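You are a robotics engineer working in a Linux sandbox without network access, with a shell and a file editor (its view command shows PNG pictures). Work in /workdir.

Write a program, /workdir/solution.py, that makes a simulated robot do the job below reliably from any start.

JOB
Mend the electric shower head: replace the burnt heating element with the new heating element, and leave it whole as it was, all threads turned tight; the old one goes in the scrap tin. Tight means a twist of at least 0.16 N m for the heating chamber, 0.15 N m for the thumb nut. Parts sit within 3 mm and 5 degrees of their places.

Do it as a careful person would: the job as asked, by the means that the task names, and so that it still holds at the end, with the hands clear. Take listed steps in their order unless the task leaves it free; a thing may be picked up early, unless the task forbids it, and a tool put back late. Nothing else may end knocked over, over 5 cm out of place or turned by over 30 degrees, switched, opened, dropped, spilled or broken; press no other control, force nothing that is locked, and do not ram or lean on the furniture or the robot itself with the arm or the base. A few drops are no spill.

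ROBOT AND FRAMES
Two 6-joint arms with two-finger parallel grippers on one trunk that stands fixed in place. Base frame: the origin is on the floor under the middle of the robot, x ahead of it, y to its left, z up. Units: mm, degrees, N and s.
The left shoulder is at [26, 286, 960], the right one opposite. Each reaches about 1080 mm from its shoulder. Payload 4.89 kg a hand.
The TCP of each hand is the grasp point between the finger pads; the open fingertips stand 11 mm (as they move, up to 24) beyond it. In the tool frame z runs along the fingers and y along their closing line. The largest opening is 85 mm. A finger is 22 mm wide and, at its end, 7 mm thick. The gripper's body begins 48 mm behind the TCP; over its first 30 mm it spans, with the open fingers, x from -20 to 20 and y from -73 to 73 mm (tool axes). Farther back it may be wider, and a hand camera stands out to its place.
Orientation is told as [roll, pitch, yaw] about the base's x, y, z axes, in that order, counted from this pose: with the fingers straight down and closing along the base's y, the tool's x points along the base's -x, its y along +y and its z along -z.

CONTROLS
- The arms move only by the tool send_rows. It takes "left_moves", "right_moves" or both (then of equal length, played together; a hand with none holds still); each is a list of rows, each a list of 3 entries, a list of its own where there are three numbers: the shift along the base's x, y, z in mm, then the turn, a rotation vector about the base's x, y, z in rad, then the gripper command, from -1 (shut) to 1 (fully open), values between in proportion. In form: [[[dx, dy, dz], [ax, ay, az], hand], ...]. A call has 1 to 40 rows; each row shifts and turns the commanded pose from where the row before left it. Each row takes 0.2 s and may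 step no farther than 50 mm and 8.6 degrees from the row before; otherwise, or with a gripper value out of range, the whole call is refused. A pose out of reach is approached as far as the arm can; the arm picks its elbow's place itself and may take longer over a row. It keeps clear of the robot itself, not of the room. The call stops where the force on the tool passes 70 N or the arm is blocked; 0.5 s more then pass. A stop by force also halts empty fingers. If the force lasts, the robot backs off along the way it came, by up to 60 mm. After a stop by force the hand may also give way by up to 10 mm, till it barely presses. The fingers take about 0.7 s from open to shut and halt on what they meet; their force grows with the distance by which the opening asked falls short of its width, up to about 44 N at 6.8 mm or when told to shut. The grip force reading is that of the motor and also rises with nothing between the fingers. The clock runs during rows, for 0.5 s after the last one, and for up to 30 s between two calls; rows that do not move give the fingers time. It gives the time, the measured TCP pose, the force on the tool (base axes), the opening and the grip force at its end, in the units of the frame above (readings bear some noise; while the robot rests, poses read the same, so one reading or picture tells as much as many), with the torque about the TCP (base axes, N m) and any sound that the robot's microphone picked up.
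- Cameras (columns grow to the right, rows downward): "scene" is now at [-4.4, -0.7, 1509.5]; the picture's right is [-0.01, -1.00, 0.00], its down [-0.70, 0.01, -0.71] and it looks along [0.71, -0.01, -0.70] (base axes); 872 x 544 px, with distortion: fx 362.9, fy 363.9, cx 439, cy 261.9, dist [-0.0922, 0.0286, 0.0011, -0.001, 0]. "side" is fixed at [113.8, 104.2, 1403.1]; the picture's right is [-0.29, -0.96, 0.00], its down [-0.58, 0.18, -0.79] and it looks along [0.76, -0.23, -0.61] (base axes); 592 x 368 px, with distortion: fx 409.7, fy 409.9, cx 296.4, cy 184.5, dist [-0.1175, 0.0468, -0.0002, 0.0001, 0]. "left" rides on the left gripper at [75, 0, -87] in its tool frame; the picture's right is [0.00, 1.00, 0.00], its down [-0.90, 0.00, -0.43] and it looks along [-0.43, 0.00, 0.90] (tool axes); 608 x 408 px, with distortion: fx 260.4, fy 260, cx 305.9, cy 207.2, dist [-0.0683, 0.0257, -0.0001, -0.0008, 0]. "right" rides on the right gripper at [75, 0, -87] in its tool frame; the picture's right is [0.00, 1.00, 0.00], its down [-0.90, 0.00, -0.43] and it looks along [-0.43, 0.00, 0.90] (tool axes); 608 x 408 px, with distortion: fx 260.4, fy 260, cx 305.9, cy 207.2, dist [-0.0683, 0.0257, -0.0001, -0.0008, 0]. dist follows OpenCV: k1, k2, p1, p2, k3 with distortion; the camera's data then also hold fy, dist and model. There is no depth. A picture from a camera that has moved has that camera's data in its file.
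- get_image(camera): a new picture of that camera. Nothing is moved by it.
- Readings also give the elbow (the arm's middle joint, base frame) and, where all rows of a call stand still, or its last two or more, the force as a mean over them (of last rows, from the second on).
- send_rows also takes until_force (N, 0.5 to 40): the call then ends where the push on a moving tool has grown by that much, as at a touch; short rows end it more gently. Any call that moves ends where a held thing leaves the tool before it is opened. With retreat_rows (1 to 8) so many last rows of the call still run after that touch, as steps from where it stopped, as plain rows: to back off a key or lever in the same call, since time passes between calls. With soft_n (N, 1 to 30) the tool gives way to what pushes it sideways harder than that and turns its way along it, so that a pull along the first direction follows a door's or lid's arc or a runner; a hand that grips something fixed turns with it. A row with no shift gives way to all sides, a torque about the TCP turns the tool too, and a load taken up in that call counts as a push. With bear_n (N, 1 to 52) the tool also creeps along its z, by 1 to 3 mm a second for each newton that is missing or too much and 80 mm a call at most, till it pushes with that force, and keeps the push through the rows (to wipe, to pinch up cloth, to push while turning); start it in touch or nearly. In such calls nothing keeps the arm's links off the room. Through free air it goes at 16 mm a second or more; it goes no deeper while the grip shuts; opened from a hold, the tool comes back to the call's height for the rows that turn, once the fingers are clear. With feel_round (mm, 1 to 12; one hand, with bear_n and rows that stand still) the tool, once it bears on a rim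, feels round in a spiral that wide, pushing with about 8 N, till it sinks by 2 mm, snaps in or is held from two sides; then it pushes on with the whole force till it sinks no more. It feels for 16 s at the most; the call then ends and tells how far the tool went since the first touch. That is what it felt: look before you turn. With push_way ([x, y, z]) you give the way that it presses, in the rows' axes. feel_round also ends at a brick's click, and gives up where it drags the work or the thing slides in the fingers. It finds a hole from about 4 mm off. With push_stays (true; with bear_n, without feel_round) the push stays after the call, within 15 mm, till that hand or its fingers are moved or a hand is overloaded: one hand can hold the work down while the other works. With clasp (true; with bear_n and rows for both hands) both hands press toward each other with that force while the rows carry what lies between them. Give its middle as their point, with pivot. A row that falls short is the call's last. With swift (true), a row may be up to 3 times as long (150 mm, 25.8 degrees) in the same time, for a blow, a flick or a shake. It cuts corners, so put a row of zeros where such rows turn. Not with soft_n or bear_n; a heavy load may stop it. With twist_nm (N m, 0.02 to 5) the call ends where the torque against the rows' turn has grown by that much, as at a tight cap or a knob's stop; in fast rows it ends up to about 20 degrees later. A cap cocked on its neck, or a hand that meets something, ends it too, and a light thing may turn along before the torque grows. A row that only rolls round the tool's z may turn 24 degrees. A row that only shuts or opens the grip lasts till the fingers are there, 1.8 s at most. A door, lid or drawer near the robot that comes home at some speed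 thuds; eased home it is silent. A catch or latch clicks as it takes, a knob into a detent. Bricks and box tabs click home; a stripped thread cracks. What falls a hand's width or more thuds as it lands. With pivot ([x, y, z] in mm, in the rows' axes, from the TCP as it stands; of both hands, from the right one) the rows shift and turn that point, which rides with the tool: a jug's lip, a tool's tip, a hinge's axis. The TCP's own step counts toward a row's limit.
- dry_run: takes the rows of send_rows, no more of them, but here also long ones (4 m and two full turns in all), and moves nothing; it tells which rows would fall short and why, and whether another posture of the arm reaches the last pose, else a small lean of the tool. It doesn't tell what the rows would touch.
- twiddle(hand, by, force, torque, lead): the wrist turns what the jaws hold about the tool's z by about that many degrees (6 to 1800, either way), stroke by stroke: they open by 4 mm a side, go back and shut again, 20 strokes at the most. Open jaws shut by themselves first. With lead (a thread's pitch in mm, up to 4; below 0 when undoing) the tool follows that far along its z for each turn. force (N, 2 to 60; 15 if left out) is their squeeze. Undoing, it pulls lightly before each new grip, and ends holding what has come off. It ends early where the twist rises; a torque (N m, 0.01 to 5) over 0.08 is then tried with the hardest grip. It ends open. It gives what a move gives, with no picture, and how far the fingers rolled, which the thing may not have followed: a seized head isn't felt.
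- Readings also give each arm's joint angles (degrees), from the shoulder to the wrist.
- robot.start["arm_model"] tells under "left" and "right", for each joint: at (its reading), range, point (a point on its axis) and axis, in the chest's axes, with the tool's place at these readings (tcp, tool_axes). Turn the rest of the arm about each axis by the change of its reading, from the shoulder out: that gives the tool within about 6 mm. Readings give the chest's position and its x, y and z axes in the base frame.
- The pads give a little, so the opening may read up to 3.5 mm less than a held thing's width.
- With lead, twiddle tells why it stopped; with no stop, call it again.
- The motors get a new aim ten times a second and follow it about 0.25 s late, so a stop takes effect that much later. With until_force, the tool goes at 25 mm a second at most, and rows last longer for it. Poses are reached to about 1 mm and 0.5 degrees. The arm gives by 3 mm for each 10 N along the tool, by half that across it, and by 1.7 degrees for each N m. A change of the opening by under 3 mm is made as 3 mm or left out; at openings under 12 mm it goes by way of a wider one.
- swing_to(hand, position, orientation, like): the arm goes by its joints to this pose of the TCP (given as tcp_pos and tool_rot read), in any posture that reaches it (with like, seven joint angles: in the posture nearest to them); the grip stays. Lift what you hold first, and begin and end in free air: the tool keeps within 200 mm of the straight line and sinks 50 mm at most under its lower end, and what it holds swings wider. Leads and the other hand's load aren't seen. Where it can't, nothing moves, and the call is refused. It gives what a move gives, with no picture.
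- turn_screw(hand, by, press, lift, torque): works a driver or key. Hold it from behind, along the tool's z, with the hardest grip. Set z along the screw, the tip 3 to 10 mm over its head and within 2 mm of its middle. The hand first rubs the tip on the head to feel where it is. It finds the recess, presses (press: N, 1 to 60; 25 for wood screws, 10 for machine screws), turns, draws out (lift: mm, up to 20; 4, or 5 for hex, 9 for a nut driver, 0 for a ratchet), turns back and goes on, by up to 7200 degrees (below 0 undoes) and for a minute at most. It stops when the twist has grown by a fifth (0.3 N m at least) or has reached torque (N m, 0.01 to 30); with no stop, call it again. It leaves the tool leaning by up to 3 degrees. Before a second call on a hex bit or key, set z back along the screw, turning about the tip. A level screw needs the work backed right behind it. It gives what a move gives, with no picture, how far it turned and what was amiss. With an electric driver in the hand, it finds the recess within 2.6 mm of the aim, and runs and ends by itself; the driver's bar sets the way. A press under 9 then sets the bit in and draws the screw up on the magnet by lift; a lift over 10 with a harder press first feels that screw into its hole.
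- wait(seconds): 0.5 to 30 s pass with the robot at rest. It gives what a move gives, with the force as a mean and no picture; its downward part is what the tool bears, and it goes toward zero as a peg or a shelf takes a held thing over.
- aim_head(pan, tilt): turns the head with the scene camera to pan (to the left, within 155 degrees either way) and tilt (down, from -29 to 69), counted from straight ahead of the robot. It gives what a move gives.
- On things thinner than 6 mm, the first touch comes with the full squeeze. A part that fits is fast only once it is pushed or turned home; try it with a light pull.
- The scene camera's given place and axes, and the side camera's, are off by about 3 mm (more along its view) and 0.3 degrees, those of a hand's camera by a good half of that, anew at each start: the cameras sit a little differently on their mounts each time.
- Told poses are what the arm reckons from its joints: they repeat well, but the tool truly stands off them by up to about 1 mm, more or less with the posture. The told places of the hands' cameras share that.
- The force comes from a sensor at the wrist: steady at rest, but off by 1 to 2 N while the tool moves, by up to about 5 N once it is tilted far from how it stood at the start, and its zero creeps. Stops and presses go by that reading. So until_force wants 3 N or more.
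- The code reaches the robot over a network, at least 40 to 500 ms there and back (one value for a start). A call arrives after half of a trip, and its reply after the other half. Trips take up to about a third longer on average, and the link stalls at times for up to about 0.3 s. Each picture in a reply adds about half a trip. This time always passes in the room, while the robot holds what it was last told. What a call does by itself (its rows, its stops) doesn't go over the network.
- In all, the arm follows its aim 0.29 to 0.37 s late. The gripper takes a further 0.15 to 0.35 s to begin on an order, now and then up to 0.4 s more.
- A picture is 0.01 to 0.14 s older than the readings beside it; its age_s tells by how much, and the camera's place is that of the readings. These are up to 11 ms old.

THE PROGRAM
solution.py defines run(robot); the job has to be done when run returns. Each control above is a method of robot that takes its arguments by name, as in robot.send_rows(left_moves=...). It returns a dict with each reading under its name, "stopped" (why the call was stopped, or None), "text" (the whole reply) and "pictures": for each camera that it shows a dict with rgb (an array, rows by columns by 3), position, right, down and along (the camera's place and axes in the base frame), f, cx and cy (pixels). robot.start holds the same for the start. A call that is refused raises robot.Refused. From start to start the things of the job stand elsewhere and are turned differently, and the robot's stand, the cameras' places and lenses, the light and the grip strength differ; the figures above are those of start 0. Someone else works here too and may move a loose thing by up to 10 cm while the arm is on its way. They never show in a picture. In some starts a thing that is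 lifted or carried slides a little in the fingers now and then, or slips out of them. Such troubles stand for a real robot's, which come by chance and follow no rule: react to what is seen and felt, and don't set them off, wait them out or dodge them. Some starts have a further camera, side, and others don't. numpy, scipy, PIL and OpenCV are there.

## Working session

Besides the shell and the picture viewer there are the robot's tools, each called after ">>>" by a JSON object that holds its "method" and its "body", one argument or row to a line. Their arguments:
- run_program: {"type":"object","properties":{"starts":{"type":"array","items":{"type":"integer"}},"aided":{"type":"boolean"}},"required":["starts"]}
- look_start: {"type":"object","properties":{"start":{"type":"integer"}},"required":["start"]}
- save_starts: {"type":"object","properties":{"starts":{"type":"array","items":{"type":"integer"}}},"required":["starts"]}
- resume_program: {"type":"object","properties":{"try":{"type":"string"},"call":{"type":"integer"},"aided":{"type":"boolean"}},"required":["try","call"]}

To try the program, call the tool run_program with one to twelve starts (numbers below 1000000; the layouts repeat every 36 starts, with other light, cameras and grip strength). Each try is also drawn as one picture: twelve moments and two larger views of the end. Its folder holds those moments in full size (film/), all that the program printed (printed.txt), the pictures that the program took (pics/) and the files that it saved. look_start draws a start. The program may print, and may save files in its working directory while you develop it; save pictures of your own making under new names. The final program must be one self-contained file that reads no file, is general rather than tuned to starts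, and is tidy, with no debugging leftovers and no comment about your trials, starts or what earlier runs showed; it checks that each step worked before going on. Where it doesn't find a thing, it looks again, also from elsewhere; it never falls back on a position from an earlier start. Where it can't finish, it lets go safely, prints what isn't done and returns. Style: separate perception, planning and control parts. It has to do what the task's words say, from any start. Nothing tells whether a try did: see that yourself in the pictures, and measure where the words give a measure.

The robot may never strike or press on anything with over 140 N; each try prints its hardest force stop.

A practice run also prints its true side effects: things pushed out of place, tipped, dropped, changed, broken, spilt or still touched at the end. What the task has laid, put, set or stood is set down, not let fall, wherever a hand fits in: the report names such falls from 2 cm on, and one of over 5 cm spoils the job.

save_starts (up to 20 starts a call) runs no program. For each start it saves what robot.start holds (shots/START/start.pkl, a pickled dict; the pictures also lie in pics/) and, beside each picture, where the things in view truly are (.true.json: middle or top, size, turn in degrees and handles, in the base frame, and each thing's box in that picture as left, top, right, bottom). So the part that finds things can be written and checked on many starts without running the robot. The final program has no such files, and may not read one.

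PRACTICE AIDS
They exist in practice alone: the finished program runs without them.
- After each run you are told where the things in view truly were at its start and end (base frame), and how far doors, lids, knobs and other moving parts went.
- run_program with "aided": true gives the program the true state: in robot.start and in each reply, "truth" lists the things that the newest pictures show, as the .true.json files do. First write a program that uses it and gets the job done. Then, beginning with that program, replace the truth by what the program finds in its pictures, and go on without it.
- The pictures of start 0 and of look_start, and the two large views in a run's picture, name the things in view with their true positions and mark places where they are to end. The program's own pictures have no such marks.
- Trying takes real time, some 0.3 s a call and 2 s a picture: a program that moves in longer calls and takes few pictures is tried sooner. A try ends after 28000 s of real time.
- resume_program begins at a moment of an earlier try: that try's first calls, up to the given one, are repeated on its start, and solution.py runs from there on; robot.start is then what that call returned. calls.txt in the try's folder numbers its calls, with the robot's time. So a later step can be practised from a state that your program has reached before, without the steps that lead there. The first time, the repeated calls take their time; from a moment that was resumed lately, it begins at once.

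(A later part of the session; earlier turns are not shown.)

```bash
cd /workdir && cat src/10_base.py src/20_things.py src/30_see.py
```

```text
"""Mend the electric shower head: swap its burnt heating element for the new one.

The left hand holds the shower head by its inlet pipe. The right hand unscrews the thumb nut, lays
the loose parts out on the table, unscrews the heating chamber, swaps the elements and builds the
head up again. Units are mm, degrees, N and N m, in the robot's base frame.

Parts of this file: geometry, the things of the job, perception, planning, control, the job.
"""
from contextlib import suppress
from copy import copy
from dataclasses import dataclass, field, replace
from itertools import chain, product

import cv2
import numpy as np
from scipy import ndimage
from scipy.optimize import least_squares
from scipy.spatial.distance import cdist
from scipy.spatial.transform import Rotation

# ======================================================================================
# Geometry
# ======================================================================================

UP = np.array([0.0, 0.0, 1.0])
FINGERS_DOWN = np.diag([-1.0, 1.0, -1.0])
FINGER_WIDTH = 22.0
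WRIST_RANGE = 166.0     # how far the last joint is turned either way


def turn(axis, degrees):
    """Rotation matrix about an axis."""
    axis = np.asarray(axis, float)
    return Rotation.from_rotvec(axis / np.linalg.norm(axis) * np.radians(degrees)).as_matrix()


def tool_axes(yaw, pitch=0.0, roll=0.0):
    """The tool's x, y and z axes (as columns) for an orientation as the robot tells it."""
    return Rotation.from_euler("xyz", [roll, pitch, yaw], degrees=True).as_matrix() @ FINGERS_DOWN


def heading(degrees):
    """Level unit vector (x, y)."""
    return np.array([np.cos(np.radians(degrees)), np.sin(np.radians(degrees))])


def bearing(vector):
    return float(np.degrees(np.arctan2(vector[1], vector[0])))


def wrap(degrees, period=360.0):
    return (degrees + period / 2) % period - period / 2


def at(xy, z):
    return np.array([xy[0], xy[1], z], float)


def distance(a, b):
    """Distance as seen from above."""
    return float(np.hypot(a[0] - b[0], a[1] - b[1]))


def ring(radius, z, count=24):
    angles = np.linspace(0, 2 * np.pi, count, endpoint=False)
    return np.stack([radius * np.cos(angles), radius * np.sin(angles), np.full(count, float(z))], 1)


def grid(centre, half_x, half_y, step):
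    x, y = np.meshgrid(np.arange(-half_x, half_x + 1e-6, step), np.arange(-half_y, half_y + 1e-6, step), indexing="ij")
    return np.stack([x + centre[0], y + centre[1]], -1)


def finger_reach(opening):
    """How far the fingertips stand beyond the TCP: they swing forward as they shut."""
    return float(np.sqrt(57.0 ** 2 - (opening / 2 - 5.4) ** 2) - 32.3)


@dataclass(frozen=True, eq=False)
class Pose:
    """Where the TCP is, and the tool's axes (as columns)."""
    position: np.ndarray
    axes: np.ndarray

    @classmethod
    def upright(cls, xy, z, yaw):
        return cls(at(xy, z), tool_axes(yaw))

    @property
    def yaw(self):
        return bearing(self.axes[:, 1]) - 90.0

    def point(self, local):
        return self.position + np.asarray(local, float) @ self.axes.T

    def local(self, point):
        return (point - self.position) @ self.axes

    def shifted(self, shift):
        return Pose(self.position + shift, self.axes)

    def raised(self, height):
        return self.shifted(UP * height)

    def at_least(self, z):
        """Raised to a level, unless it is higher."""
        return self.raised(max(z - self.position[2], 0.0))

    def advanced(self, length):
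        """Shifted along the fingers."""
        return self.shifted(self.axes[:, 2] * length)

    def turned(self, axis, degrees, pivot):
        rotation = turn(axis, degrees)
        return Pose(pivot + rotation @ (self.position - pivot), rotation @ self.axes)


class Failure(Exception):
    """The job cannot be finished."""


class Setback(Exception):
    """Something was not as expected, and the step has to be tried afresh."""


class Blocked(Setback):
    """A hand did not get where it should."""


# ======================================================================================
# The things of the job
# ======================================================================================

TABLE_Z = 740.0
PIPE_HEIGHT, PIPE_RADIUS, PIPE_START, PIPE_END = 28.0, 10.5, 64.0, 106.0
PIPE_GRIP, PIPE_OPENING = 84.0, 40.0
BODY_RADIUS, BODY_HEIGHT = 50.0, 50.0
STUD_RADIUS, STUD_TOP = 4.0, 116.0
SOCKET_TOP, RING_TOP = 22.0, 26.0
FACE_ROOF = 32.0    # depth of the spray face's hollow
BLOCK_SIDE, BLOCK_BASE, BLOCK_STEP, BLOCK_TOP, ELEMENT_IN_BLOCK = 69.5, 8.0, 44.0, 20.0, 9.0
TIN_LENGTH, TIN_WIDTH, TIN_RIM, TIN_FLOOR = 120.0, 90.0, 32.0, 3.5
CLUTTER_HEIGHT = 90.0
LEAFLET_AREA, LEAFLET_HEIGHT, LEAFLET_SLOPE = 200.0 ** 2, 275.0, 2.0     # it leans away from its front edge


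@dataclass(frozen=True)
class Part:
    """A round part of the shower head. Heights are counted from its own foot."""
    name: str
    steps: tuple            # its outline, as (radius, from height, to height) of stacked cylinders
    seat: float             # height of its foot over the table when it is fitted
    width: float            # diameter where the fingers take it
    tips: float             # height of the fingertips when they hold it
    squeeze: float = 0.0    # opening asked of the fingers while they hold it
    pitch: float = 0.0      # of its thread
    thread: float = 0.0     # how far it rises before it leaves its thread
    pace: float = 0.0       # how far it is screwed on in one row
    least_twist: float = 0.0
    twist: float = 0.0      # what it is tightened to

    @property
    def radius(self):
        return max(step[0] for step in self.steps)

    @property
    def height(self):
        return max(step[2] for step in self.steps)

    @property
    def hang(self):
        """How far its foot is beyond the TCP when it is held."""
        return self.tips + finger_reach(self.width)

    @property
    def strokes(self):
        """How many strokes of the wrist are ample for its thread."""
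        return int(self.thread / self.pitch * 180 / WRIST_RANGE) + 5


NUT = Part("thumb nut", ((12.8, 0, 14),), seat=106, width=25.3, tips=2.0,
           pitch=1.25, thread=8.0, pace=14.0, least_twist=0.15, twist=0.24)
SEAL = Part("seal ring", ((11.4, 0, 8),), seat=98, width=22.9, tips=2.0, squeeze=18.0)
FACE = Part("spray face", ((50, 0, 18), (47.5, 18, 36), (14.3, 36, 48)), seat=50, width=28.7, tips=38.5)
SIEVE = Part("sieve disc", ((32, 0, 3), (10.8, 3, 14)), seat=70, width=21.5, tips=5.5)
CHAMBER = Part("heating chamber", ((24, 0, 58), (STUD_RADIUS, 58, 104)), seat=12, width=47.5, tips=44.0,
               pitch=3.0, thread=6.0, pace=9.0, least_twist=0.16, twist=0.25)
OLD = Part("burnt heating element", ((7, 0, 9), (12.4, 9, 53)), seat=13, width=24.8, tips=38.0)
NEW = Part("new heating element", OLD.steps, seat=13, width=24.8, tips=38.0)
PARTS = (NUT, SEAL, FACE, SIEVE, CHAMBER, OLD, NEW)


@dataclass(eq=False)
class Spot:
    """Where a thing stands on the table, and how it is turned."""
    xy: np.ndarray
    yaw: float = 0.0

    @property
    def pose(self):
        return Pose(at(self.xy, TABLE_Z), turn(UP, self.yaw))

    def point(self, along, across, height):
        return self.pose.point((along, across, height))

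    def move_to(self, other):
        """Take another's place. Returns how far a point a hand's width from the middle has come by that, at most."""
        shift = distance(self.xy, other.xy) + abs(wrap(other.yaw - self.yaw))
        self.xy, self.yaw = other.xy, other.yaw
        return shift


@dataclass(eq=False)
class Grasp:
    """How a part sits in the fingers, with its foot at a point of the tool's frame."""
    part: Part
    foot: np.ndarray
    lean: float = 0.0       # how far the fingers point ahead of straight down while the part is upright
    spin: float = 0.0       # the part's yaw less the tool's

    @classmethod
    def planned(cls, part, lean=0.0):
        """Upright fingers take a part in their middle, leaning ones near their lower corner."""
        corner = np.array([FINGER_WIDTH / 2, 0.0, finger_reach(part.width)])
        return cls(part, corner + turn((0, 1, 0), lean) @ (lean / 4 - FINGER_WIDTH / 2, 0, part.tips), lean)

    def taken(self, tool, spot, height):
        """As it has come out for a part that stood so high over a spot. The fingers centre it along their closing line only."""
        return replace(self, foot=tool.local(spot.point(0, 0, height)) * (1, 0, 1), spin=spot.yaw - tool.yaw)

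    @property
    def in_hand(self):
        """The part's pose in the tool's frame."""
        return Pose(self.foot, turn((0, 1, 0), self.lean) @ FINGERS_DOWN)

    def pose(self, tool):
        """The part's own pose, for a pose of the tool."""
        return Pose(tool.point(self.foot), tool.axes @ self.in_hand.axes)

    def tool_pose(self, foot, axes):
        """The tool's pose, with these axes, that puts the foot there."""
        return Pose(foot - axes @ self.foot, axes)

    def upright(self, xy, height, yaw):
        """The tool's pose that stands the part upright with its foot so high over the table."""
        return self.tool_pose(at(xy, TABLE_Z + height), tool_axes(yaw, -self.lean))

    def balls(self):
        """Balls (x, y, z, radius in the tool's frame) that cover the part."""
        balls = []
        for radius, low, high in self.part.steps:
            size = min(radius, 8.0)
            for height in np.linspace(low + size, max(high - size, low + size), 1 + int((high - low) / 16)):
                balls += [(*centre, size + 1.0) for centre in self.in_hand.point(ring(radius - size, height, 1 + int(radius / 3)))]
        return np.array(balls)


@dataclass(eq=False)
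class Layout:
    """All that is known of the table and the things on it. The head's yaw is the way its pipe points."""
    table: object = None
    head: Spot = None
    block: Spot = None
    tin: Spot = None
    home: np.ndarray = None     # where the head is to be worked on
    fitted: list = field(default_factory=lambda: [OLD, CHAMBER, SIEVE, FACE, SEAL, NUT])
    laid: dict = field(default_factory=dict)
    in_block: list = field(default_factory=lambda: [NEW])
    in_tin: list = field(default_factory=list)

    @property
    def head_top(self):
        return max([BODY_HEIGHT] + [part.seat + part.height for part in self.fitted])

    @property
    def tallest(self):
        """The height of the tallest thing that can be shifted on the table."""
        return max([self.head_top, ELEMENT_IN_BLOCK + NEW.height] + [part.height for part in self.laid])

    def has(self, part):
        """Whether it is known where a part rests."""
        return any(part in place for place in (self.fitted, self.laid, self.in_block, self.in_tin))

    def take(self, part):
        """Note that a part has been taken from where it rested."""
        self.laid.pop(part, None)
        for parts in (self.fitted, self.in_block):
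            if part in parts:
                parts.remove(part)

    def map_clutter(self):
        self.table.sort_out([(self.head.xy, 125), (self.block.xy, 65), (self.tin.xy, 100)])

    def places(self, but=None):
        """Where the things stand that have been found."""
        return [spot.xy for spot in (self.head, self.block, self.tin, *self.laid.values()) if spot and spot is not but]

    def obstacles(self, but=()):
        """Upright cylinders (x, y, radius, top) that cover all things, but for those named."""
        def stack(xy, foot, part):
            return [(*xy, radius, TABLE_Z + foot + high) for radius, _, high in part.steps if part not in but]

        def post(spot, along, across, radius, height):
            return (*spot.point(along, across, 0)[:2], radius, TABLE_Z + height)

        posts = [post(self.head, 0, 0, BODY_RADIUS, BODY_HEIGHT), post(self.head, -60, 0, 16, 36)]
        if "pipe" not in but:
            posts += [post(self.head, along, 0, 14, PIPE_HEIGHT + 13) for along in (56, 70, 84, 98)]
        for part in self.fitted:
            posts += stack(self.head.xy, part.seat, part)
        for part, spot in self.laid.items():
            posts += stack(spot.xy, 0, part)
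        posts += [post(self.block, 0, 0, BLOCK_SIDE * 0.71, BLOCK_BASE), post(self.block, 0, 0, BLOCK_STEP * 0.71, BLOCK_TOP)]
        for part in self.in_block:
            posts += stack(self.block.xy, ELEMENT_IN_BLOCK, part)
        for side in (-0.5, 0.5):
            for share in np.linspace(-0.5, 0.5, 15):
                posts += [post(self.tin, share * TIN_LENGTH, side * TIN_WIDTH, 3, TIN_RIM),
                          post(self.tin, side * TIN_LENGTH, share * TIN_WIDTH, 3, TIN_RIM)]
        return np.concatenate([posts, self.table.clutter])

# ======================================================================================
# Perception
# ======================================================================================

FAINT_EDGE = 0.014      # change of colour for each pixel that grain and noise stay under


def ramp(values, low, high):
    """0 at low and 1 at high, whichever of them is the larger."""
    return np.clip((values - low) / (high - low), 0.0, 1.0)


class View:
    """One picture with its camera, its colours and the pixels that the robot itself hides."""

    def __init__(self, picture, arms, hand=None):
        """arms maps each hand to (pose, opening, ball centres, ball radii); hand is the one it rides on."""
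        self.rgb = np.asarray(picture["rgb"], np.float32) / 255
        self.focal = np.array([picture["f"], picture.get("fy", picture["f"])])
        self.middle = np.array([picture["cx"], picture["cy"]])
        self.dist = np.array(picture.get("dist", np.zeros(5)), float)
        self.told_position = np.array(picture["position"], float)
        self.told_axes = np.array([picture["right"], picture["down"], picture["along"]], float).T
        self.position, self.axes = self.told_position, self.told_axes
        self.arms, self.hand = arms, hand
        self.tool = arms[hand][0] if hand else None
        self.in_the_way = ()
        self._maps = {}

    def correct(self, mount):
        """Apply the error of the camera's mount: a shift and a rotation vector in the tool's axes."""
        self.position = self.told_position + self.tool.axes @ mount[:3]
        self.axes = Rotation.from_rotvec(self.tool.axes @ mount[3:]).as_matrix() @ self.told_axes
        return self

    def _masked_anew(self, **changes):
        view = copy(self)
        vars(view).update(changes, _maps={name: image for name, image in self._maps.items() if name != "clear"})
        return view

    def close_up(self):
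        """The view of what the hand holds, which the other arm does not hide."""
        return self._masked_anew(arms={self.hand: self.arms[self.hand]})

    def past(self, grasp):
        """The view of what lies beyond a held part."""
        pose = grasp.pose(self.tool)
        return self._masked_anew(in_the_way=[pose.point(np.concatenate([ring(radius + 1, low), ring(radius + 1, high)]))
                                             for radius, low, high in grasp.part.steps])

    def pixel_size(self, point):
        return float(np.linalg.norm(point - self.position) / self.focal[0])

    def in_picture(self, point, margin):
        """Whether a point is in the field of view, or within some mm of it."""
        return bool(np.all(np.abs(self.project(point) - self.middle) < self.middle + margin / self.pixel_size(point)))

    def project(self, points):
        """Pixels of points; those far outside the field of view come out far outside the picture."""
        local = (np.asarray(points, float) - self.position) @ self.axes
        depth = np.maximum(local[..., 2], 1e-3)
        x, y = local[..., 0] / depth, local[..., 1] / depth
        r2 = np.minimum(x * x + y * y, 3.0)
        k1, k2, p1, p2, k3 = self.dist
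        gain = 1 + r2 * (k1 + r2 * (k2 + r2 * k3))
        x, y = np.clip(x, -9, 9), np.clip(y, -9, 9)
        bent = np.stack([x * gain + 2 * p1 * x * y + p2 * (r2 + 2 * x * x),
                         y * gain + p1 * (r2 + 2 * y * y) + 2 * p2 * x * y], -1)
        return bent * self.focal + self.middle

    def rays(self, pixels):
        matrix = np.array([[self.focal[0], 0, self.middle[0]], [0, self.focal[1], self.middle[1]], [0, 0, 1]])
        flat = cv2.undistortPointsIter(np.asarray(pixels, float).reshape(-1, 1, 2), matrix, self.dist,
                                       None, None, (3, 30, 1e-7)).reshape(-1, 2)
        return np.column_stack([flat, np.ones(len(flat))]) @ self.axes.T

    def on_level(self, pixels, z):
        """Where the rays of these pixels meet the level z."""
        rays = self.rays(pixels)
        return self.position + rays * ((z - self.position[2]) / rays[:, 2:])

    @staticmethod
    def read(image, pixels):
        """Values of an image between its pixels; zero outside it."""
        shape = pixels.shape[:-1]
        flat = pixels.reshape(-1, 2).astype(np.float32)
        flat = np.concatenate([flat, np.zeros((1024 - len(flat) % 1024, 2), np.float32)]).reshape(-1, 1024, 2)
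        values = cv2.remap(image, flat, None, cv2.INTER_LINEAR, borderMode=cv2.BORDER_CONSTANT)
        return values.reshape((-1,) + image.shape[2:])[:int(np.prod(shape))].reshape(shape + image.shape[2:])

    def map(self, name):
        """An image that tells for each pixel how far it is 'clear' of the robot or of some colour, or its 'slant'."""
        if name not in self._maps:
            self._maps.update({"clear": self._clear, "slant": self._slant}.get(name, self._colours)())
        return self._maps[name]

    def _slant(self):
        """The way in which the colour changes, as a vector of twice the angle that is short where it is faint."""
        smooth = cv2.GaussianBlur(np.sqrt(self.rgb + 0.02), (0, 0), 0.7)
        dx, dy = (cv2.Sobel(smooth, -1, *order, scale=1 / 8) for order in ((1, 0), (0, 1)))
        xx, yy, xy = (cv2.GaussianBlur((a * b).sum(2), (0, 0), 0.8) for a, b in ((dx, dx), (dy, dy), (dx, dy)))
        return dict(slant=np.dstack([xx - yy, 2 * xy]) / (xx + yy + FAINT_EDGE ** 2)[..., None])

    def edges_near(self, pixels, normals, reach):
        """Along each normal, the offset of the sharpest change of colour within reach, and how plain it is."""
        offsets = np.arange(-reach - 1.0, reach + 1.01, 0.25)
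        across = pixels[:, None] + normals[:, None] * offsets[:, None]
        along = normals[:, None, ::-1] * (1, -1)
        colours = np.mean([self.read(self.rgb, across + along * side) for side in (-1.0, 0.0, 1.0)], 0)
        change = np.linalg.norm(ndimage.gaussian_filter1d(colours, 2.2, axis=1, order=1, mode="nearest"), axis=2) * 4
        peaks = (change[:, 1:-1] > change[:, :-2]) & (change[:, 1:-1] >= change[:, 2:]) & (np.abs(offsets[1:-1]) <= reach)
        best = np.argmax(peaks * change[:, 1:-1] * np.exp(-(offsets[1:-1] / reach) ** 2), 1)
        rows = np.arange(len(best))
        before, top, after = (change[rows, best + step] for step in range(3))
        between = 0.125 * (after - before) / np.maximum(2 * top - before - after, 1e-9)
        plain = peaks[rows, best] * ramp(top, FAINT_EDGE, 4 * FAINT_EDGE) * (self.read(self.map("clear"), pixels) > 0.99)
        return offsets[best + 1] + np.clip(between, -0.25, 0.25), plain

    def _colours(self):
        hue, sat, val = cv2.split(cv2.cvtColor(cv2.GaussianBlur(self.rgb, (0, 0), 0.7), cv2.COLOR_RGB2HSV))
        hue = wrap(hue - 90) + 90

        def hues(low, high, soft):
            return ramp(hue, low - soft, low) * ramp(hue, high + soft, high)

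        maps = dict(
            wood=hues(24.5, 46, 3) * ramp(sat, 0.18, 0.27) * ramp(sat, 0.74, 0.64) * ramp(val, 0.15, 0.28),
            floor=hues(13, 22, 3) * ramp(sat, 0.55, 0.68),
            red=hues(-12, 10, 5) * ramp(sat, 0.30, 0.48) * ramp(val, 0.06, 0.14))
        return {name: image.astype(np.float32) for name, image in maps.items()}

    def _clear(self):
        clear = np.ones(self.rgb.shape[:2], np.uint8)
        solids = list(self.in_the_way)
        for hand, (pose, opening, centres, radii) in self.arms.items():
            if hand == self.hand:
                solids += [pose.point(corners) for corners in gripper_solids(opening)]
            else:
                solids += [self._outline(centre, radius + 3) for centre, radius in zip(centres, radii)]
        for points in solids:
            points = points[(points - self.position) @ self.axes[:, 2] > 5]
            if len(points) > 2:
                cv2.fillConvexPoly(clear, cv2.convexHull(np.round(self.project(points)).astype(np.int32)), 0)
        return dict(clear=cv2.erode(clear, np.ones((5, 5)), borderValue=0).astype(np.float32))

    def _outline(self, centre, radius):
        sight = centre - self.position
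        across = np.linalg.svd(sight[None])[2][1:]
        return centre + ring(radius * 1.08, 0, 12)[:, :2] @ across


def gripper_solids(opening):
    """Corners (tool frame) of convex pieces that cover the gripper as its own camera sees it."""
    half, tip = opening / 2, finger_reach(opening)

    def plate(outline, x=11.0):
        return np.array([(x, y, z) for y, z in outline], float)

    pad = [(y, z) for y in (half, half + 7.5) for z in (tip - 3, tip - 38)]
    heel = [(half + 6, tip - 11), (half + 11.5, tip - 13), (half + 15, tip - 45), (half, tip - 45)]
    links = [(half - 1, tip - 42), (half + 32, tip - 44), (half + 34, tip - 52), (max(63, half + 34), -62), (min(half - 2, 16), -62)]
    fingers = [np.concatenate([plate(pad), plate(pad, -9.0)]), plate(heel), plate(links)]
    return [plate(product((-30, 30), (-52, -66)))] + [piece * (1, side, 1) for piece in fingers for side in (1, -1)]
```

```bash
cd /workdir && cat src/33_shape.py src/35_find.py src/38_table.py
```

```text
@dataclass(frozen=True, eq=False)
class Turned:
    """A round piece. Its profile of (radius, height) goes up the outside and inward over the top."""
    profile: tuple
    place: Pose = Pose(np.zeros(3), np.eye(3))

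    def lifted(self, height):
        return Turned(self.profile, self.place.raised(height))

    def strokes(self, eye):
        """Short pieces (n by 2 by 3) of the rims and outlines that show from there."""
        profile, eye = np.array(self.profile, float), self.place.local(eye)
        runs = np.diff(profile, axis=0)
        normals = runs[:, ::-1] * (1, -1) / np.linalg.norm(runs, axis=1, keepdims=True)
        toward, far, strokes = np.arctan2(eye[1], eye[0]), np.hypot(*eye[:2]), []

        def spot(radius, z, angle):
            return np.stack(np.broadcast_arrays(radius * np.cos(toward + angle), radius * np.sin(toward + angle), z), -1)

        for (radius, z), below, above in zip(profile[1:], normals, normals[1:]):
            angles = np.linspace(0, 2 * np.pi, int(14 + 1.6 * radius), endpoint=False)
            lower, upper = (n[0] * (far * np.cos(angles) - radius) + n[1] * (eye[2] - z) > 0 for n in (below, above))
            convex = below[0] * above[1] > below[1] * above[0]
            shown = convex & ((lower != upper) | (lower & upper & (below @ above < 0.6)))
            strokes.append(spot(radius, z, angles[shown, None] + (-0.02, 0.02)))
        for start, run, normal in zip(profile, runs, normals):
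            cosine = (start[0] - normal[1] * (eye[2] - start[1]) / max(normal[0], 1e-6)) / max(far, 1e-6)
            count = int(np.linalg.norm(run) / 4)
            if normal[0] > 0.3 and abs(cosine) < 1 and count:
                points = start + run * ((np.arange(count)[:, None, None] + [[0.45], [0.55]]) / count)
                strokes += [spot(points[..., 0], points[..., 1], side * np.arccos(cosine)) for side in (-1, 1)]
        return self.place.point(np.concatenate(strokes))

    def hides(self, points, eye):
        """Which of some points lie behind this piece."""
        points, eye = self.place.local(points), self.place.local(eye)
        hidden = np.zeros(len(points), bool)
        for start, end in zip(self.profile, self.profile[1:]):
            for radius, z in np.linspace(start, end, 2 + int((end[1] - start[1]) / 5)) if end[1] > start[1] else ():
                share = (z - points[:, 2]) / (eye[2] - points[:, 2])
                crossing = points[:, :2] + share[:, None] * (eye[:2] - points[:, :2])
                hidden |= (share > 1e-3) & (share < 1) & (np.linalg.norm(crossing, axis=1) < radius - 0.4)
        return hidden


@dataclass(frozen=True, eq=False)
class Oblong:
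    """A level rectangular edge without its corners. With a depth, the lower edges of its near sides show too."""
    length: float
    width: float
    z: float
    corner: float = 1.5
    depth: float = 0.0

    def strokes(self, eye):
        strokes = []
        for axis, side in product((0, 1), (-1, 1)):
            aside, half = np.roll((self.length / 2, self.width / 2), axis)
            heights = [self.z] + [self.z - self.depth] * bool(self.depth and side * eye[axis] > aside + 0.1 * eye[2])
            for z, along in product(heights, np.linspace(self.corner - half, half - self.corner, int(3 + half / 3))):
                strokes.append([(*np.roll((side * aside, along + step), axis), z) for step in (-0.2, 0.2)])
        return np.array(strokes)

    def hides(self, points, eye):
        return np.zeros(len(points), bool)


@dataclass(frozen=True, eq=False)
class Shape:
    """How a thing looks: its pieces, the hindmost first, and pieces in front of them whose edges do not count."""
    pieces: tuple
    screens: tuple = ()
    period: float = 0.0     # the turn after which it looks the same again, unless it is round

    def strokes(self, view, pose):
        """Short pieces of the edges that a view shows of the thing in a pose, in the thing's own frame."""
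        eye, strokes = pose.local(view.position), np.zeros((0, 2, 3))
        for piece in self.pieces + self.screens:
            if piece not in self.screens:
                strokes = np.concatenate([strokes, piece.strokes(eye)])
            strokes = strokes[~piece.hides(strokes.mean(1), eye)]
        return strokes


def drum(radius, low, high, hole=0.0):
    return Turned(((0, low), (radius, low), (radius, high), (hole, high)) + (((hole, high - 3),) if hole else ()))


PIPE = Turned(((PIPE_RADIUS, PIPE_START), (PIPE_RADIUS, PIPE_END), (0, PIPE_END)), Pose(UP * PIPE_HEIGHT, turn((0, 1, 0), 90)))
BODY_WALL = ((0, 0), (44, 0), (49.7, 12), (50.3, 26), (50.3, BODY_HEIGHT))
FACE_WALL = ((48.8, 18), (47.1, 35.6), (0, 35.6))
FACE_HUB = drum(14.3, 36, 47.8, 4.7)
ELEMENT = (drum(12.1, 9, 41), drum(12.15, 41, 53))
SHAPES = {
    NUT: Shape((drum(13.05, 0, 14, 4.5),)),
    SEAL: Shape((drum(11.4, 0, 8, 4.8),)),
    FACE: Shape((Turned(((0, 0), (50.2, 0)) + FACE_WALL), FACE_HUB)),
    SIEVE: Shape((drum(32, 0, 2.6), drum(11, 2.6, 14, 4.8))),
    CHAMBER: Shape((drum(23.9, 0, 58), drum(3.8, 58, 103.5))),
    OLD: Shape(ELEMENT), NEW: Shape(ELEMENT)}
SEATED_SHAPES = {**SHAPES, FACE: Shape((Turned(FACE_WALL), FACE_HUB))}
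SPARE = Shape(tuple(piece.lifted(ELEMENT_IN_BLOCK) for piece in ELEMENT))
BLOCK = Shape((Oblong(BLOCK_SIDE, BLOCK_SIDE, BLOCK_BASE), Oblong(BLOCK_STEP, BLOCK_STEP, BLOCK_TOP)) + SPARE.pieces, period=90)
SLOT = Shape((Oblong(15.5, 9.3, BLOCK_TOP),), period=180)
TIN = Shape((Oblong(TIN_LENGTH - 1, TIN_WIDTH - 1, TIN_RIM, corner=12, depth=TIN_RIM - 1),), period=180)


def head_shape(fitted):
    """The shower head, without its pipe, with some of its parts on it."""
    def on_seat(part, count=None):
        return tuple(piece.lifted(part.seat) for piece in SHAPES[part].pieces[:count] if part in fitted)

    if FACE in fitted:
        wall = BODY_WALL + tuple((radius, z + FACE.seat) for radius, z in FACE_WALL)
        pieces = (Turned(wall), FACE_HUB.lifted(FACE.seat)) + on_seat(SEAL) + on_seat(NUT)
    else:
        pieces = (Turned(BODY_WALL + ((46.8, BODY_HEIGHT), (46.8, BODY_HEIGHT - 5))),)
        if CHAMBER in fitted:
            pieces += on_seat(CHAMBER, 1) + on_seat(SIEVE)
        else:
            pieces += (drum(19.5, RING_TOP - 12, RING_TOP, 15.5),) + on_seat(OLD) + on_seat(NEW)
    if CHAMBER in fitted and NUT not in fitted:
        pieces += (drum(3.8, max([SIEVE.seat] + [part.seat + part.height for part in fitted if part is not CHAMBER]), STUD_TOP - 0.5),)
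    return Shape(pieces)


TILE = 60.0         # side of the squares in which the table is searched
LIKE = 0.48         # least share of a shape's edges that a picture of the thing bears out


def normals_of(ends):
    """Unit normals of strokes that are given by the pixels of their ends."""
    normals = (ends[:, 1] - ends[:, 0])[:, ::-1] * (1, -1)
    return normals / np.maximum(np.linalg.norm(normals, axis=1, keepdims=True), 1e-9)


def edge_scores(view, shape, pose, shifts=np.zeros((1, 3)), most=1000, in_sight=0.35):
    """For each shift of a pose, the share of the shape's edges that a view bears out."""
    strokes = pose.point(shape.strokes(view, pose))
    strokes = strokes[::1 + len(strokes) // most]
    x, y = normals_of(view.project(strokes)).T
    pixels = view.project(strokes.mean(1) + shifts[:, None])
    clear = view.read(view.map("clear"), pixels)
    agreement = np.sum(view.read(view.map("slant"), pixels) * np.stack([x * x - y * y, 2 * x * y], 1), -1)
    return (clear * agreement).sum(1) / np.maximum(clear.sum(1), max(in_sight * len(strokes), 18))


def fit_edges(views, shape, place, guess, spread, reaches=(2.5, 1.5)):
    """The values, near a guess, for which the shape's edges lie best on those seen; place(values, view) is its pose."""
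    values = guess = np.array(guess, float)
    for reach in reaches:
        seen = []
        for view in views:
            pose = place(values, view)
            strokes = shape.strokes(view, pose)
            ends = view.project(pose.point(strokes))
            normals = normals_of(ends)
            offsets, plain = view.edges_near(ends.mean(1), normals, reach)
            seen.append((view, strokes.mean(1), ends.mean(1) + normals * offsets[:, None], normals * plain[:, None]))

        def misfit(trial):
            misses = [np.sum((view.project(place(trial, view).point(points)) - pixels) * normals, 1)
                      for view, points, pixels, normals in seen]
            misses = np.concatenate(misses) / 0.4
            return np.concatenate([misses / (1 + misses ** 2) ** 0.4, (trial - guess) / spread])

        values = least_squares(misfit, values, x_scale=spread, xtol=1e-6, ftol=1e-5).x
    return values


def fit_spot(view, shape, spot, spread=(4.0, 4.0, 4.0)):
    values = fit_edges([view], shape, lambda values, _: Spot(values[:2], values[2]).pose, [*spot.xy, spot.yaw], spread)
    return Spot(values[:2], values[2])


def level(places):
    return np.insert(np.reshape(places, (-1, 2)), 2, 0, axis=1)


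def match(view, shape, guess, in_sight=0.35):
    """The shape's best fit to a view within a few pixels of a guess, however it is turned, as (score, spot)."""
    pixel = view.pixel_size(guess.point(0, 0, 30))
    shifts = level(grid((0, 0), 6 + 2 * pixel, 6 + 2 * pixel, 1.3 * pixel))
    turns = np.arange(-shape.period / 2, shape.period / 2, 2.5 * pixel + 1) if shape.period else [0.0]
    scores = np.array([edge_scores(view, shape, Spot(guess.xy, guess.yaw + by).pose, shifts, 300, in_sight) for by in turns])
    best_turn, best_shift = np.unravel_index(np.argmax(scores), scores.shape)
    spot = fit_spot(view, shape, Spot(guess.xy + shifts[best_shift, :2], guess.yaw + turns[best_turn]))
    return edge_scores(view, shape, spot.pose, in_sight=in_sight)[0], spot


def red_patch_scores(view, places):
    """For each place, how far a view shows a red patch of the tin's size there."""
    def share(*rings):
        points = np.concatenate([ring(radius, TABLE_Z + z, 12) for radius, z in rings])
        return view.read(view.map("red"), view.project(level(places)[:, None] + points)).mean(1)

    return share((20, TIN_RIM), (40, TIN_RIM), (54, TIN_RIM)) - share((85, 10))


def likely_places(view, shape, tiles, count=4):
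    """The places in some square tiles of the table, none close to another, where a view is most like a shape."""
    places, scores, found = [np.zeros((0, 2))], [np.zeros(0)], []
    for middle in tiles:
        if view.in_picture(at(middle, TABLE_Z), TILE):
            step = 4.0 if shape is TIN else 1.6 * view.pixel_size(at(middle, TABLE_Z + 30))
            shifts = level(grid((0, 0), TILE / 2, TILE / 2, step))
            places.append(middle + shifts[:, :2])
            scores.append(red_patch_scores(view, places[-1]) if shape is TIN else
                          edge_scores(view, SPARE if shape is BLOCK else shape, Spot(middle).pose, shifts, 90, 0.6))
    places, scores = np.concatenate(places), np.concatenate(scores)
    while len(found) < count and scores.max(initial=0) > 0.1:
        found.append(places[np.argmax(scores)])
        scores[np.linalg.norm(places - found[-1], axis=1) < 15] = 0
    return found


def find_near(view, shape, guess):
    """Where a thing is, if that is within a few mm of a guess, else None."""
    score, spot = match(view, shape, guess)
    return spot if score > LIKE else None


def find_within(views, shape, tiles, others=()):
    """Where a thing is in some tiles of the table, but not at other things' places; None if it is not seen."""
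    found = []
    for view in views:
        matches = [match(view, shape, Spot(xy), 0.6) for xy in likely_places(view, shape, tiles)
                   if all(distance(xy, other) > 25 for other in others)]
        found += [(score, spot, view) for score, spot in matches if score > LIKE - 0.04]

    def support(spot):
        return sum(max([score - 0.35 for score, each, seen_in in found if seen_in is view and distance(each.xy, spot.xy) < 50],
                       default=0) for view in views)

    def worth(entry):
        score, spot, view = entry
        return support(spot) + score - 0.05 * view.pixel_size(spot.point(0, 0, 0))

    return max(found, key=worth)[1] if found else None


def with_pipe(fitted):
    return Shape((PIPE,) + head_shape(fitted).pieces)


def find_pipe(view, head, fitted):
    """The head's place with the way its pipe points, or None if the pipe is not seen."""
    shape = Shape((PIPE,), screens=head_shape(fitted).pieces[:1])
    yaws = np.arange(-180.0, 180.0, 1.5)
    scores = [edge_scores(view, shape, Spot(head.xy, yaw).pose, in_sight=0.6)[0] for yaw in yaws]
    return fit_spot(view, with_pipe(fitted), Spot(head.xy, yaws[np.argmax(scores)])) if max(scores) > LIKE else None


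def find_head(view, tiles, fitted):
    """Where the head is in some tiles of the table, if it is seen there with its pipe."""
    spot = find_within([view], head_shape(fitted), tiles)
    return spot and find_pipe(view, spot, fitted)


def calibrate(views, head, fitted):
    """From views of the head from all round: its place, and the error of the hand camera's mount."""
    def place(values, view):
        view.correct(values[3:])
        return Spot(values[:2], values[2]).pose

    values = fit_edges(views, with_pipe(fitted), place, [*head.xy, head.yaw] + [0.0] * 6,
                       np.array([5, 5, 5, 1.6, 1.6, 2.5, 0.003, 0.003, 0.003]), reaches=(4.0, 2.5, 1.5, 1.5))
    return Spot(values[:2], values[2]), values[3:]


def find_held(view, grasp):
    """How a part sits in the fingers now, given how it sat before, or None if it is not seen there."""
    view, shape = view.close_up(), SHAPES[grasp.part]
    slides = np.insert(grid((0, 0), 7.0, 12.0, 0.5).reshape(-1, 2), 1, 0, axis=1)
    scores = edge_scores(view, shape, grasp.pose(view.tool), slides @ view.tool.axes.T)
    if scores.max() < 0.7 * LIKE:
        return None
    slide = slides[np.argmax(scores - 0.008 * np.abs(slides).sum(1))]
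    # A slide across the fingers looks much like one along them, so a very small one is not told apart.
    spread = np.array([0.2 if abs(slide[2] - 1.5 * slide[0]) < 2 else 3.0, 0.15, 3.0])
    foot = fit_edges([view], shape, lambda foot, _: replace(grasp, foot=foot).pose(view.tool), grasp.foot + slide, spread)
    return replace(grasp, foot=foot)


def find_seated(view, head, part):
    """How far over its seat in the head a part is, or None if it is not seen there."""
    shape, rises = SEATED_SHAPES[part], np.arange(-3.0, 14.1, 0.5)
    pose = head.pose.raised(part.seat)
    scores = edge_scores(view, shape, pose, rises[:, None] * UP)
    values = fit_edges([view], shape, lambda shift, _: pose.shifted(shift), UP * rises[np.argmax(scores)], np.array([0.2, 0.2, 2.0]))
    return float(values[2]) if edge_scores(view, shape, pose.shifted(values))[0] > 0.75 * LIKE else None


def lies_in_tin(view, tin):
    """Whether something that is not red covers as much of the tin's floor as a heating element does."""
    cells = grid((0, 0), TIN_LENGTH / 2 - 6, TIN_WIDTH / 2 - 6, 1.0)
    low, high = (view.project(tin.pose.point(np.insert(cells, 2, z, axis=2))) for z in (15.0, TIN_RIM))
    behind_wall = cv2.convexHull(high.reshape(-1, 2).astype(np.float32))
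    inside = np.zeros(view.rgb.shape[:2], np.float32)
    cv2.fillConvexPoly(inside, np.round(behind_wall).astype(np.int32), 1.0)
    covered = view.read(inside * view.map("clear") * (1 - view.map("red")), low) > 0.6
    return bool(ndimage.binary_opening(covered, iterations=3).sum() > OLD.width * OLD.height / 2)


def depth_behind_front(cells):
    """How far each cell of a patch lies behind the longest of its sides that face the robot."""
    hull = cv2.approxPolyDP(cv2.convexHull(cells.astype(np.float32)), 20.0, True)[:, 0]
    sides = np.roll(hull, -1, 0) - hull
    inward = sides[:, ::-1] * (-1, 1) / np.linalg.norm(sides, axis=1, keepdims=True)
    front = np.argmax(np.linalg.norm(sides, axis=1) * (np.sum(inward * hull, 1) > 0))
    return np.maximum((cells - hull[front]) @ inward[front], 0)


class TableMap:
    """Where the table is bare, and where something tall stands on it."""
    STEP = 5.0
    CELLS = grid((725, -175), 525, 975, STEP)

    def __init__(self):
        self.wood = np.zeros(self.CELLS.shape[:2])
        self.floor = np.zeros(self.CELLS.shape[:2])
        self.bare = self.top = self.room = None
        self.clutter = np.zeros((0, 4))

    def add(self, views):
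        """Take in what some views show. The table's top is the hull of the largest stretch of wood."""
        for view in views:
            pixels = view.project(np.dstack([self.CELLS, np.full(self.wood.shape, TABLE_Z)]))
            seen = view.read(view.map("clear"), pixels)
            self.wood += view.read(view.map("wood"), pixels) * seen
            self.floor += view.read(view.map("floor"), pixels) * seen
        bare = ndimage.uniform_filter(((self.wood > 0.6) & (self.wood > self.floor)).astype(float), 3) > 0.5
        labels, count = ndimage.label(ndimage.binary_opening(bare, iterations=3))
        if not count:
            raise Failure("the table is not in sight")
        self.bare = labels == 1 + np.argmax(np.bincount(labels.ravel())[1:])
        top = np.zeros(self.bare.shape, np.uint8)
        cv2.fillConvexPoly(top, cv2.convexHull(np.argwhere(self.bare)[:, ::-1].astype(np.int32)), 1)
        self.top = top > 0

    def sort_out(self, known):
        """Note as clutter (x, y, radius, top) what covers the table, but for known (xy, radius) things."""
        covered = self.top & ~self.bare
        for xy, radius in known:
            covered &= np.linalg.norm(self.CELLS - xy, axis=2) > radius
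        covered = ndimage.binary_opening(covered, iterations=2)
        self.room = ndimage.distance_transform_edt(self.top & ~covered) * self.STEP
        labels, count = ndimage.label(covered)
        posts = [np.zeros((0, 4))]
        for label in range(1, count + 1):
            patch = labels == label
            cells = self.CELLS[::3, ::3][patch[::3, ::3]]
            heights = np.full(len(cells), CLUTTER_HEIGHT)
            if patch.sum() * self.STEP ** 2 > LEAFLET_AREA:
                heights = np.minimum(heights + LEAFLET_SLOPE * depth_behind_front(cells), LEAFLET_HEIGHT)
            posts.append(np.column_stack([cells, np.full(len(cells), 12.0), TABLE_Z + heights]))
        self.clutter = np.concatenate(posts)

    def room_at(self, places):
        """Distance from each place to the table's edge or to clutter."""
        index = (np.reshape(places, (-1, 2)) - self.CELLS[0, 0]) / self.STEP
        return ndimage.map_coordinates(self.room, index.T, order=1)

    def tiles(self, side=TILE):
        """The middles of square tiles that cover the table, but for its very edge."""
        every = slice(None, None, int(side / self.STEP))
        return self.CELLS[every, every][ndimage.binary_erosion(self.top, iterations=6)[every, every]]
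```

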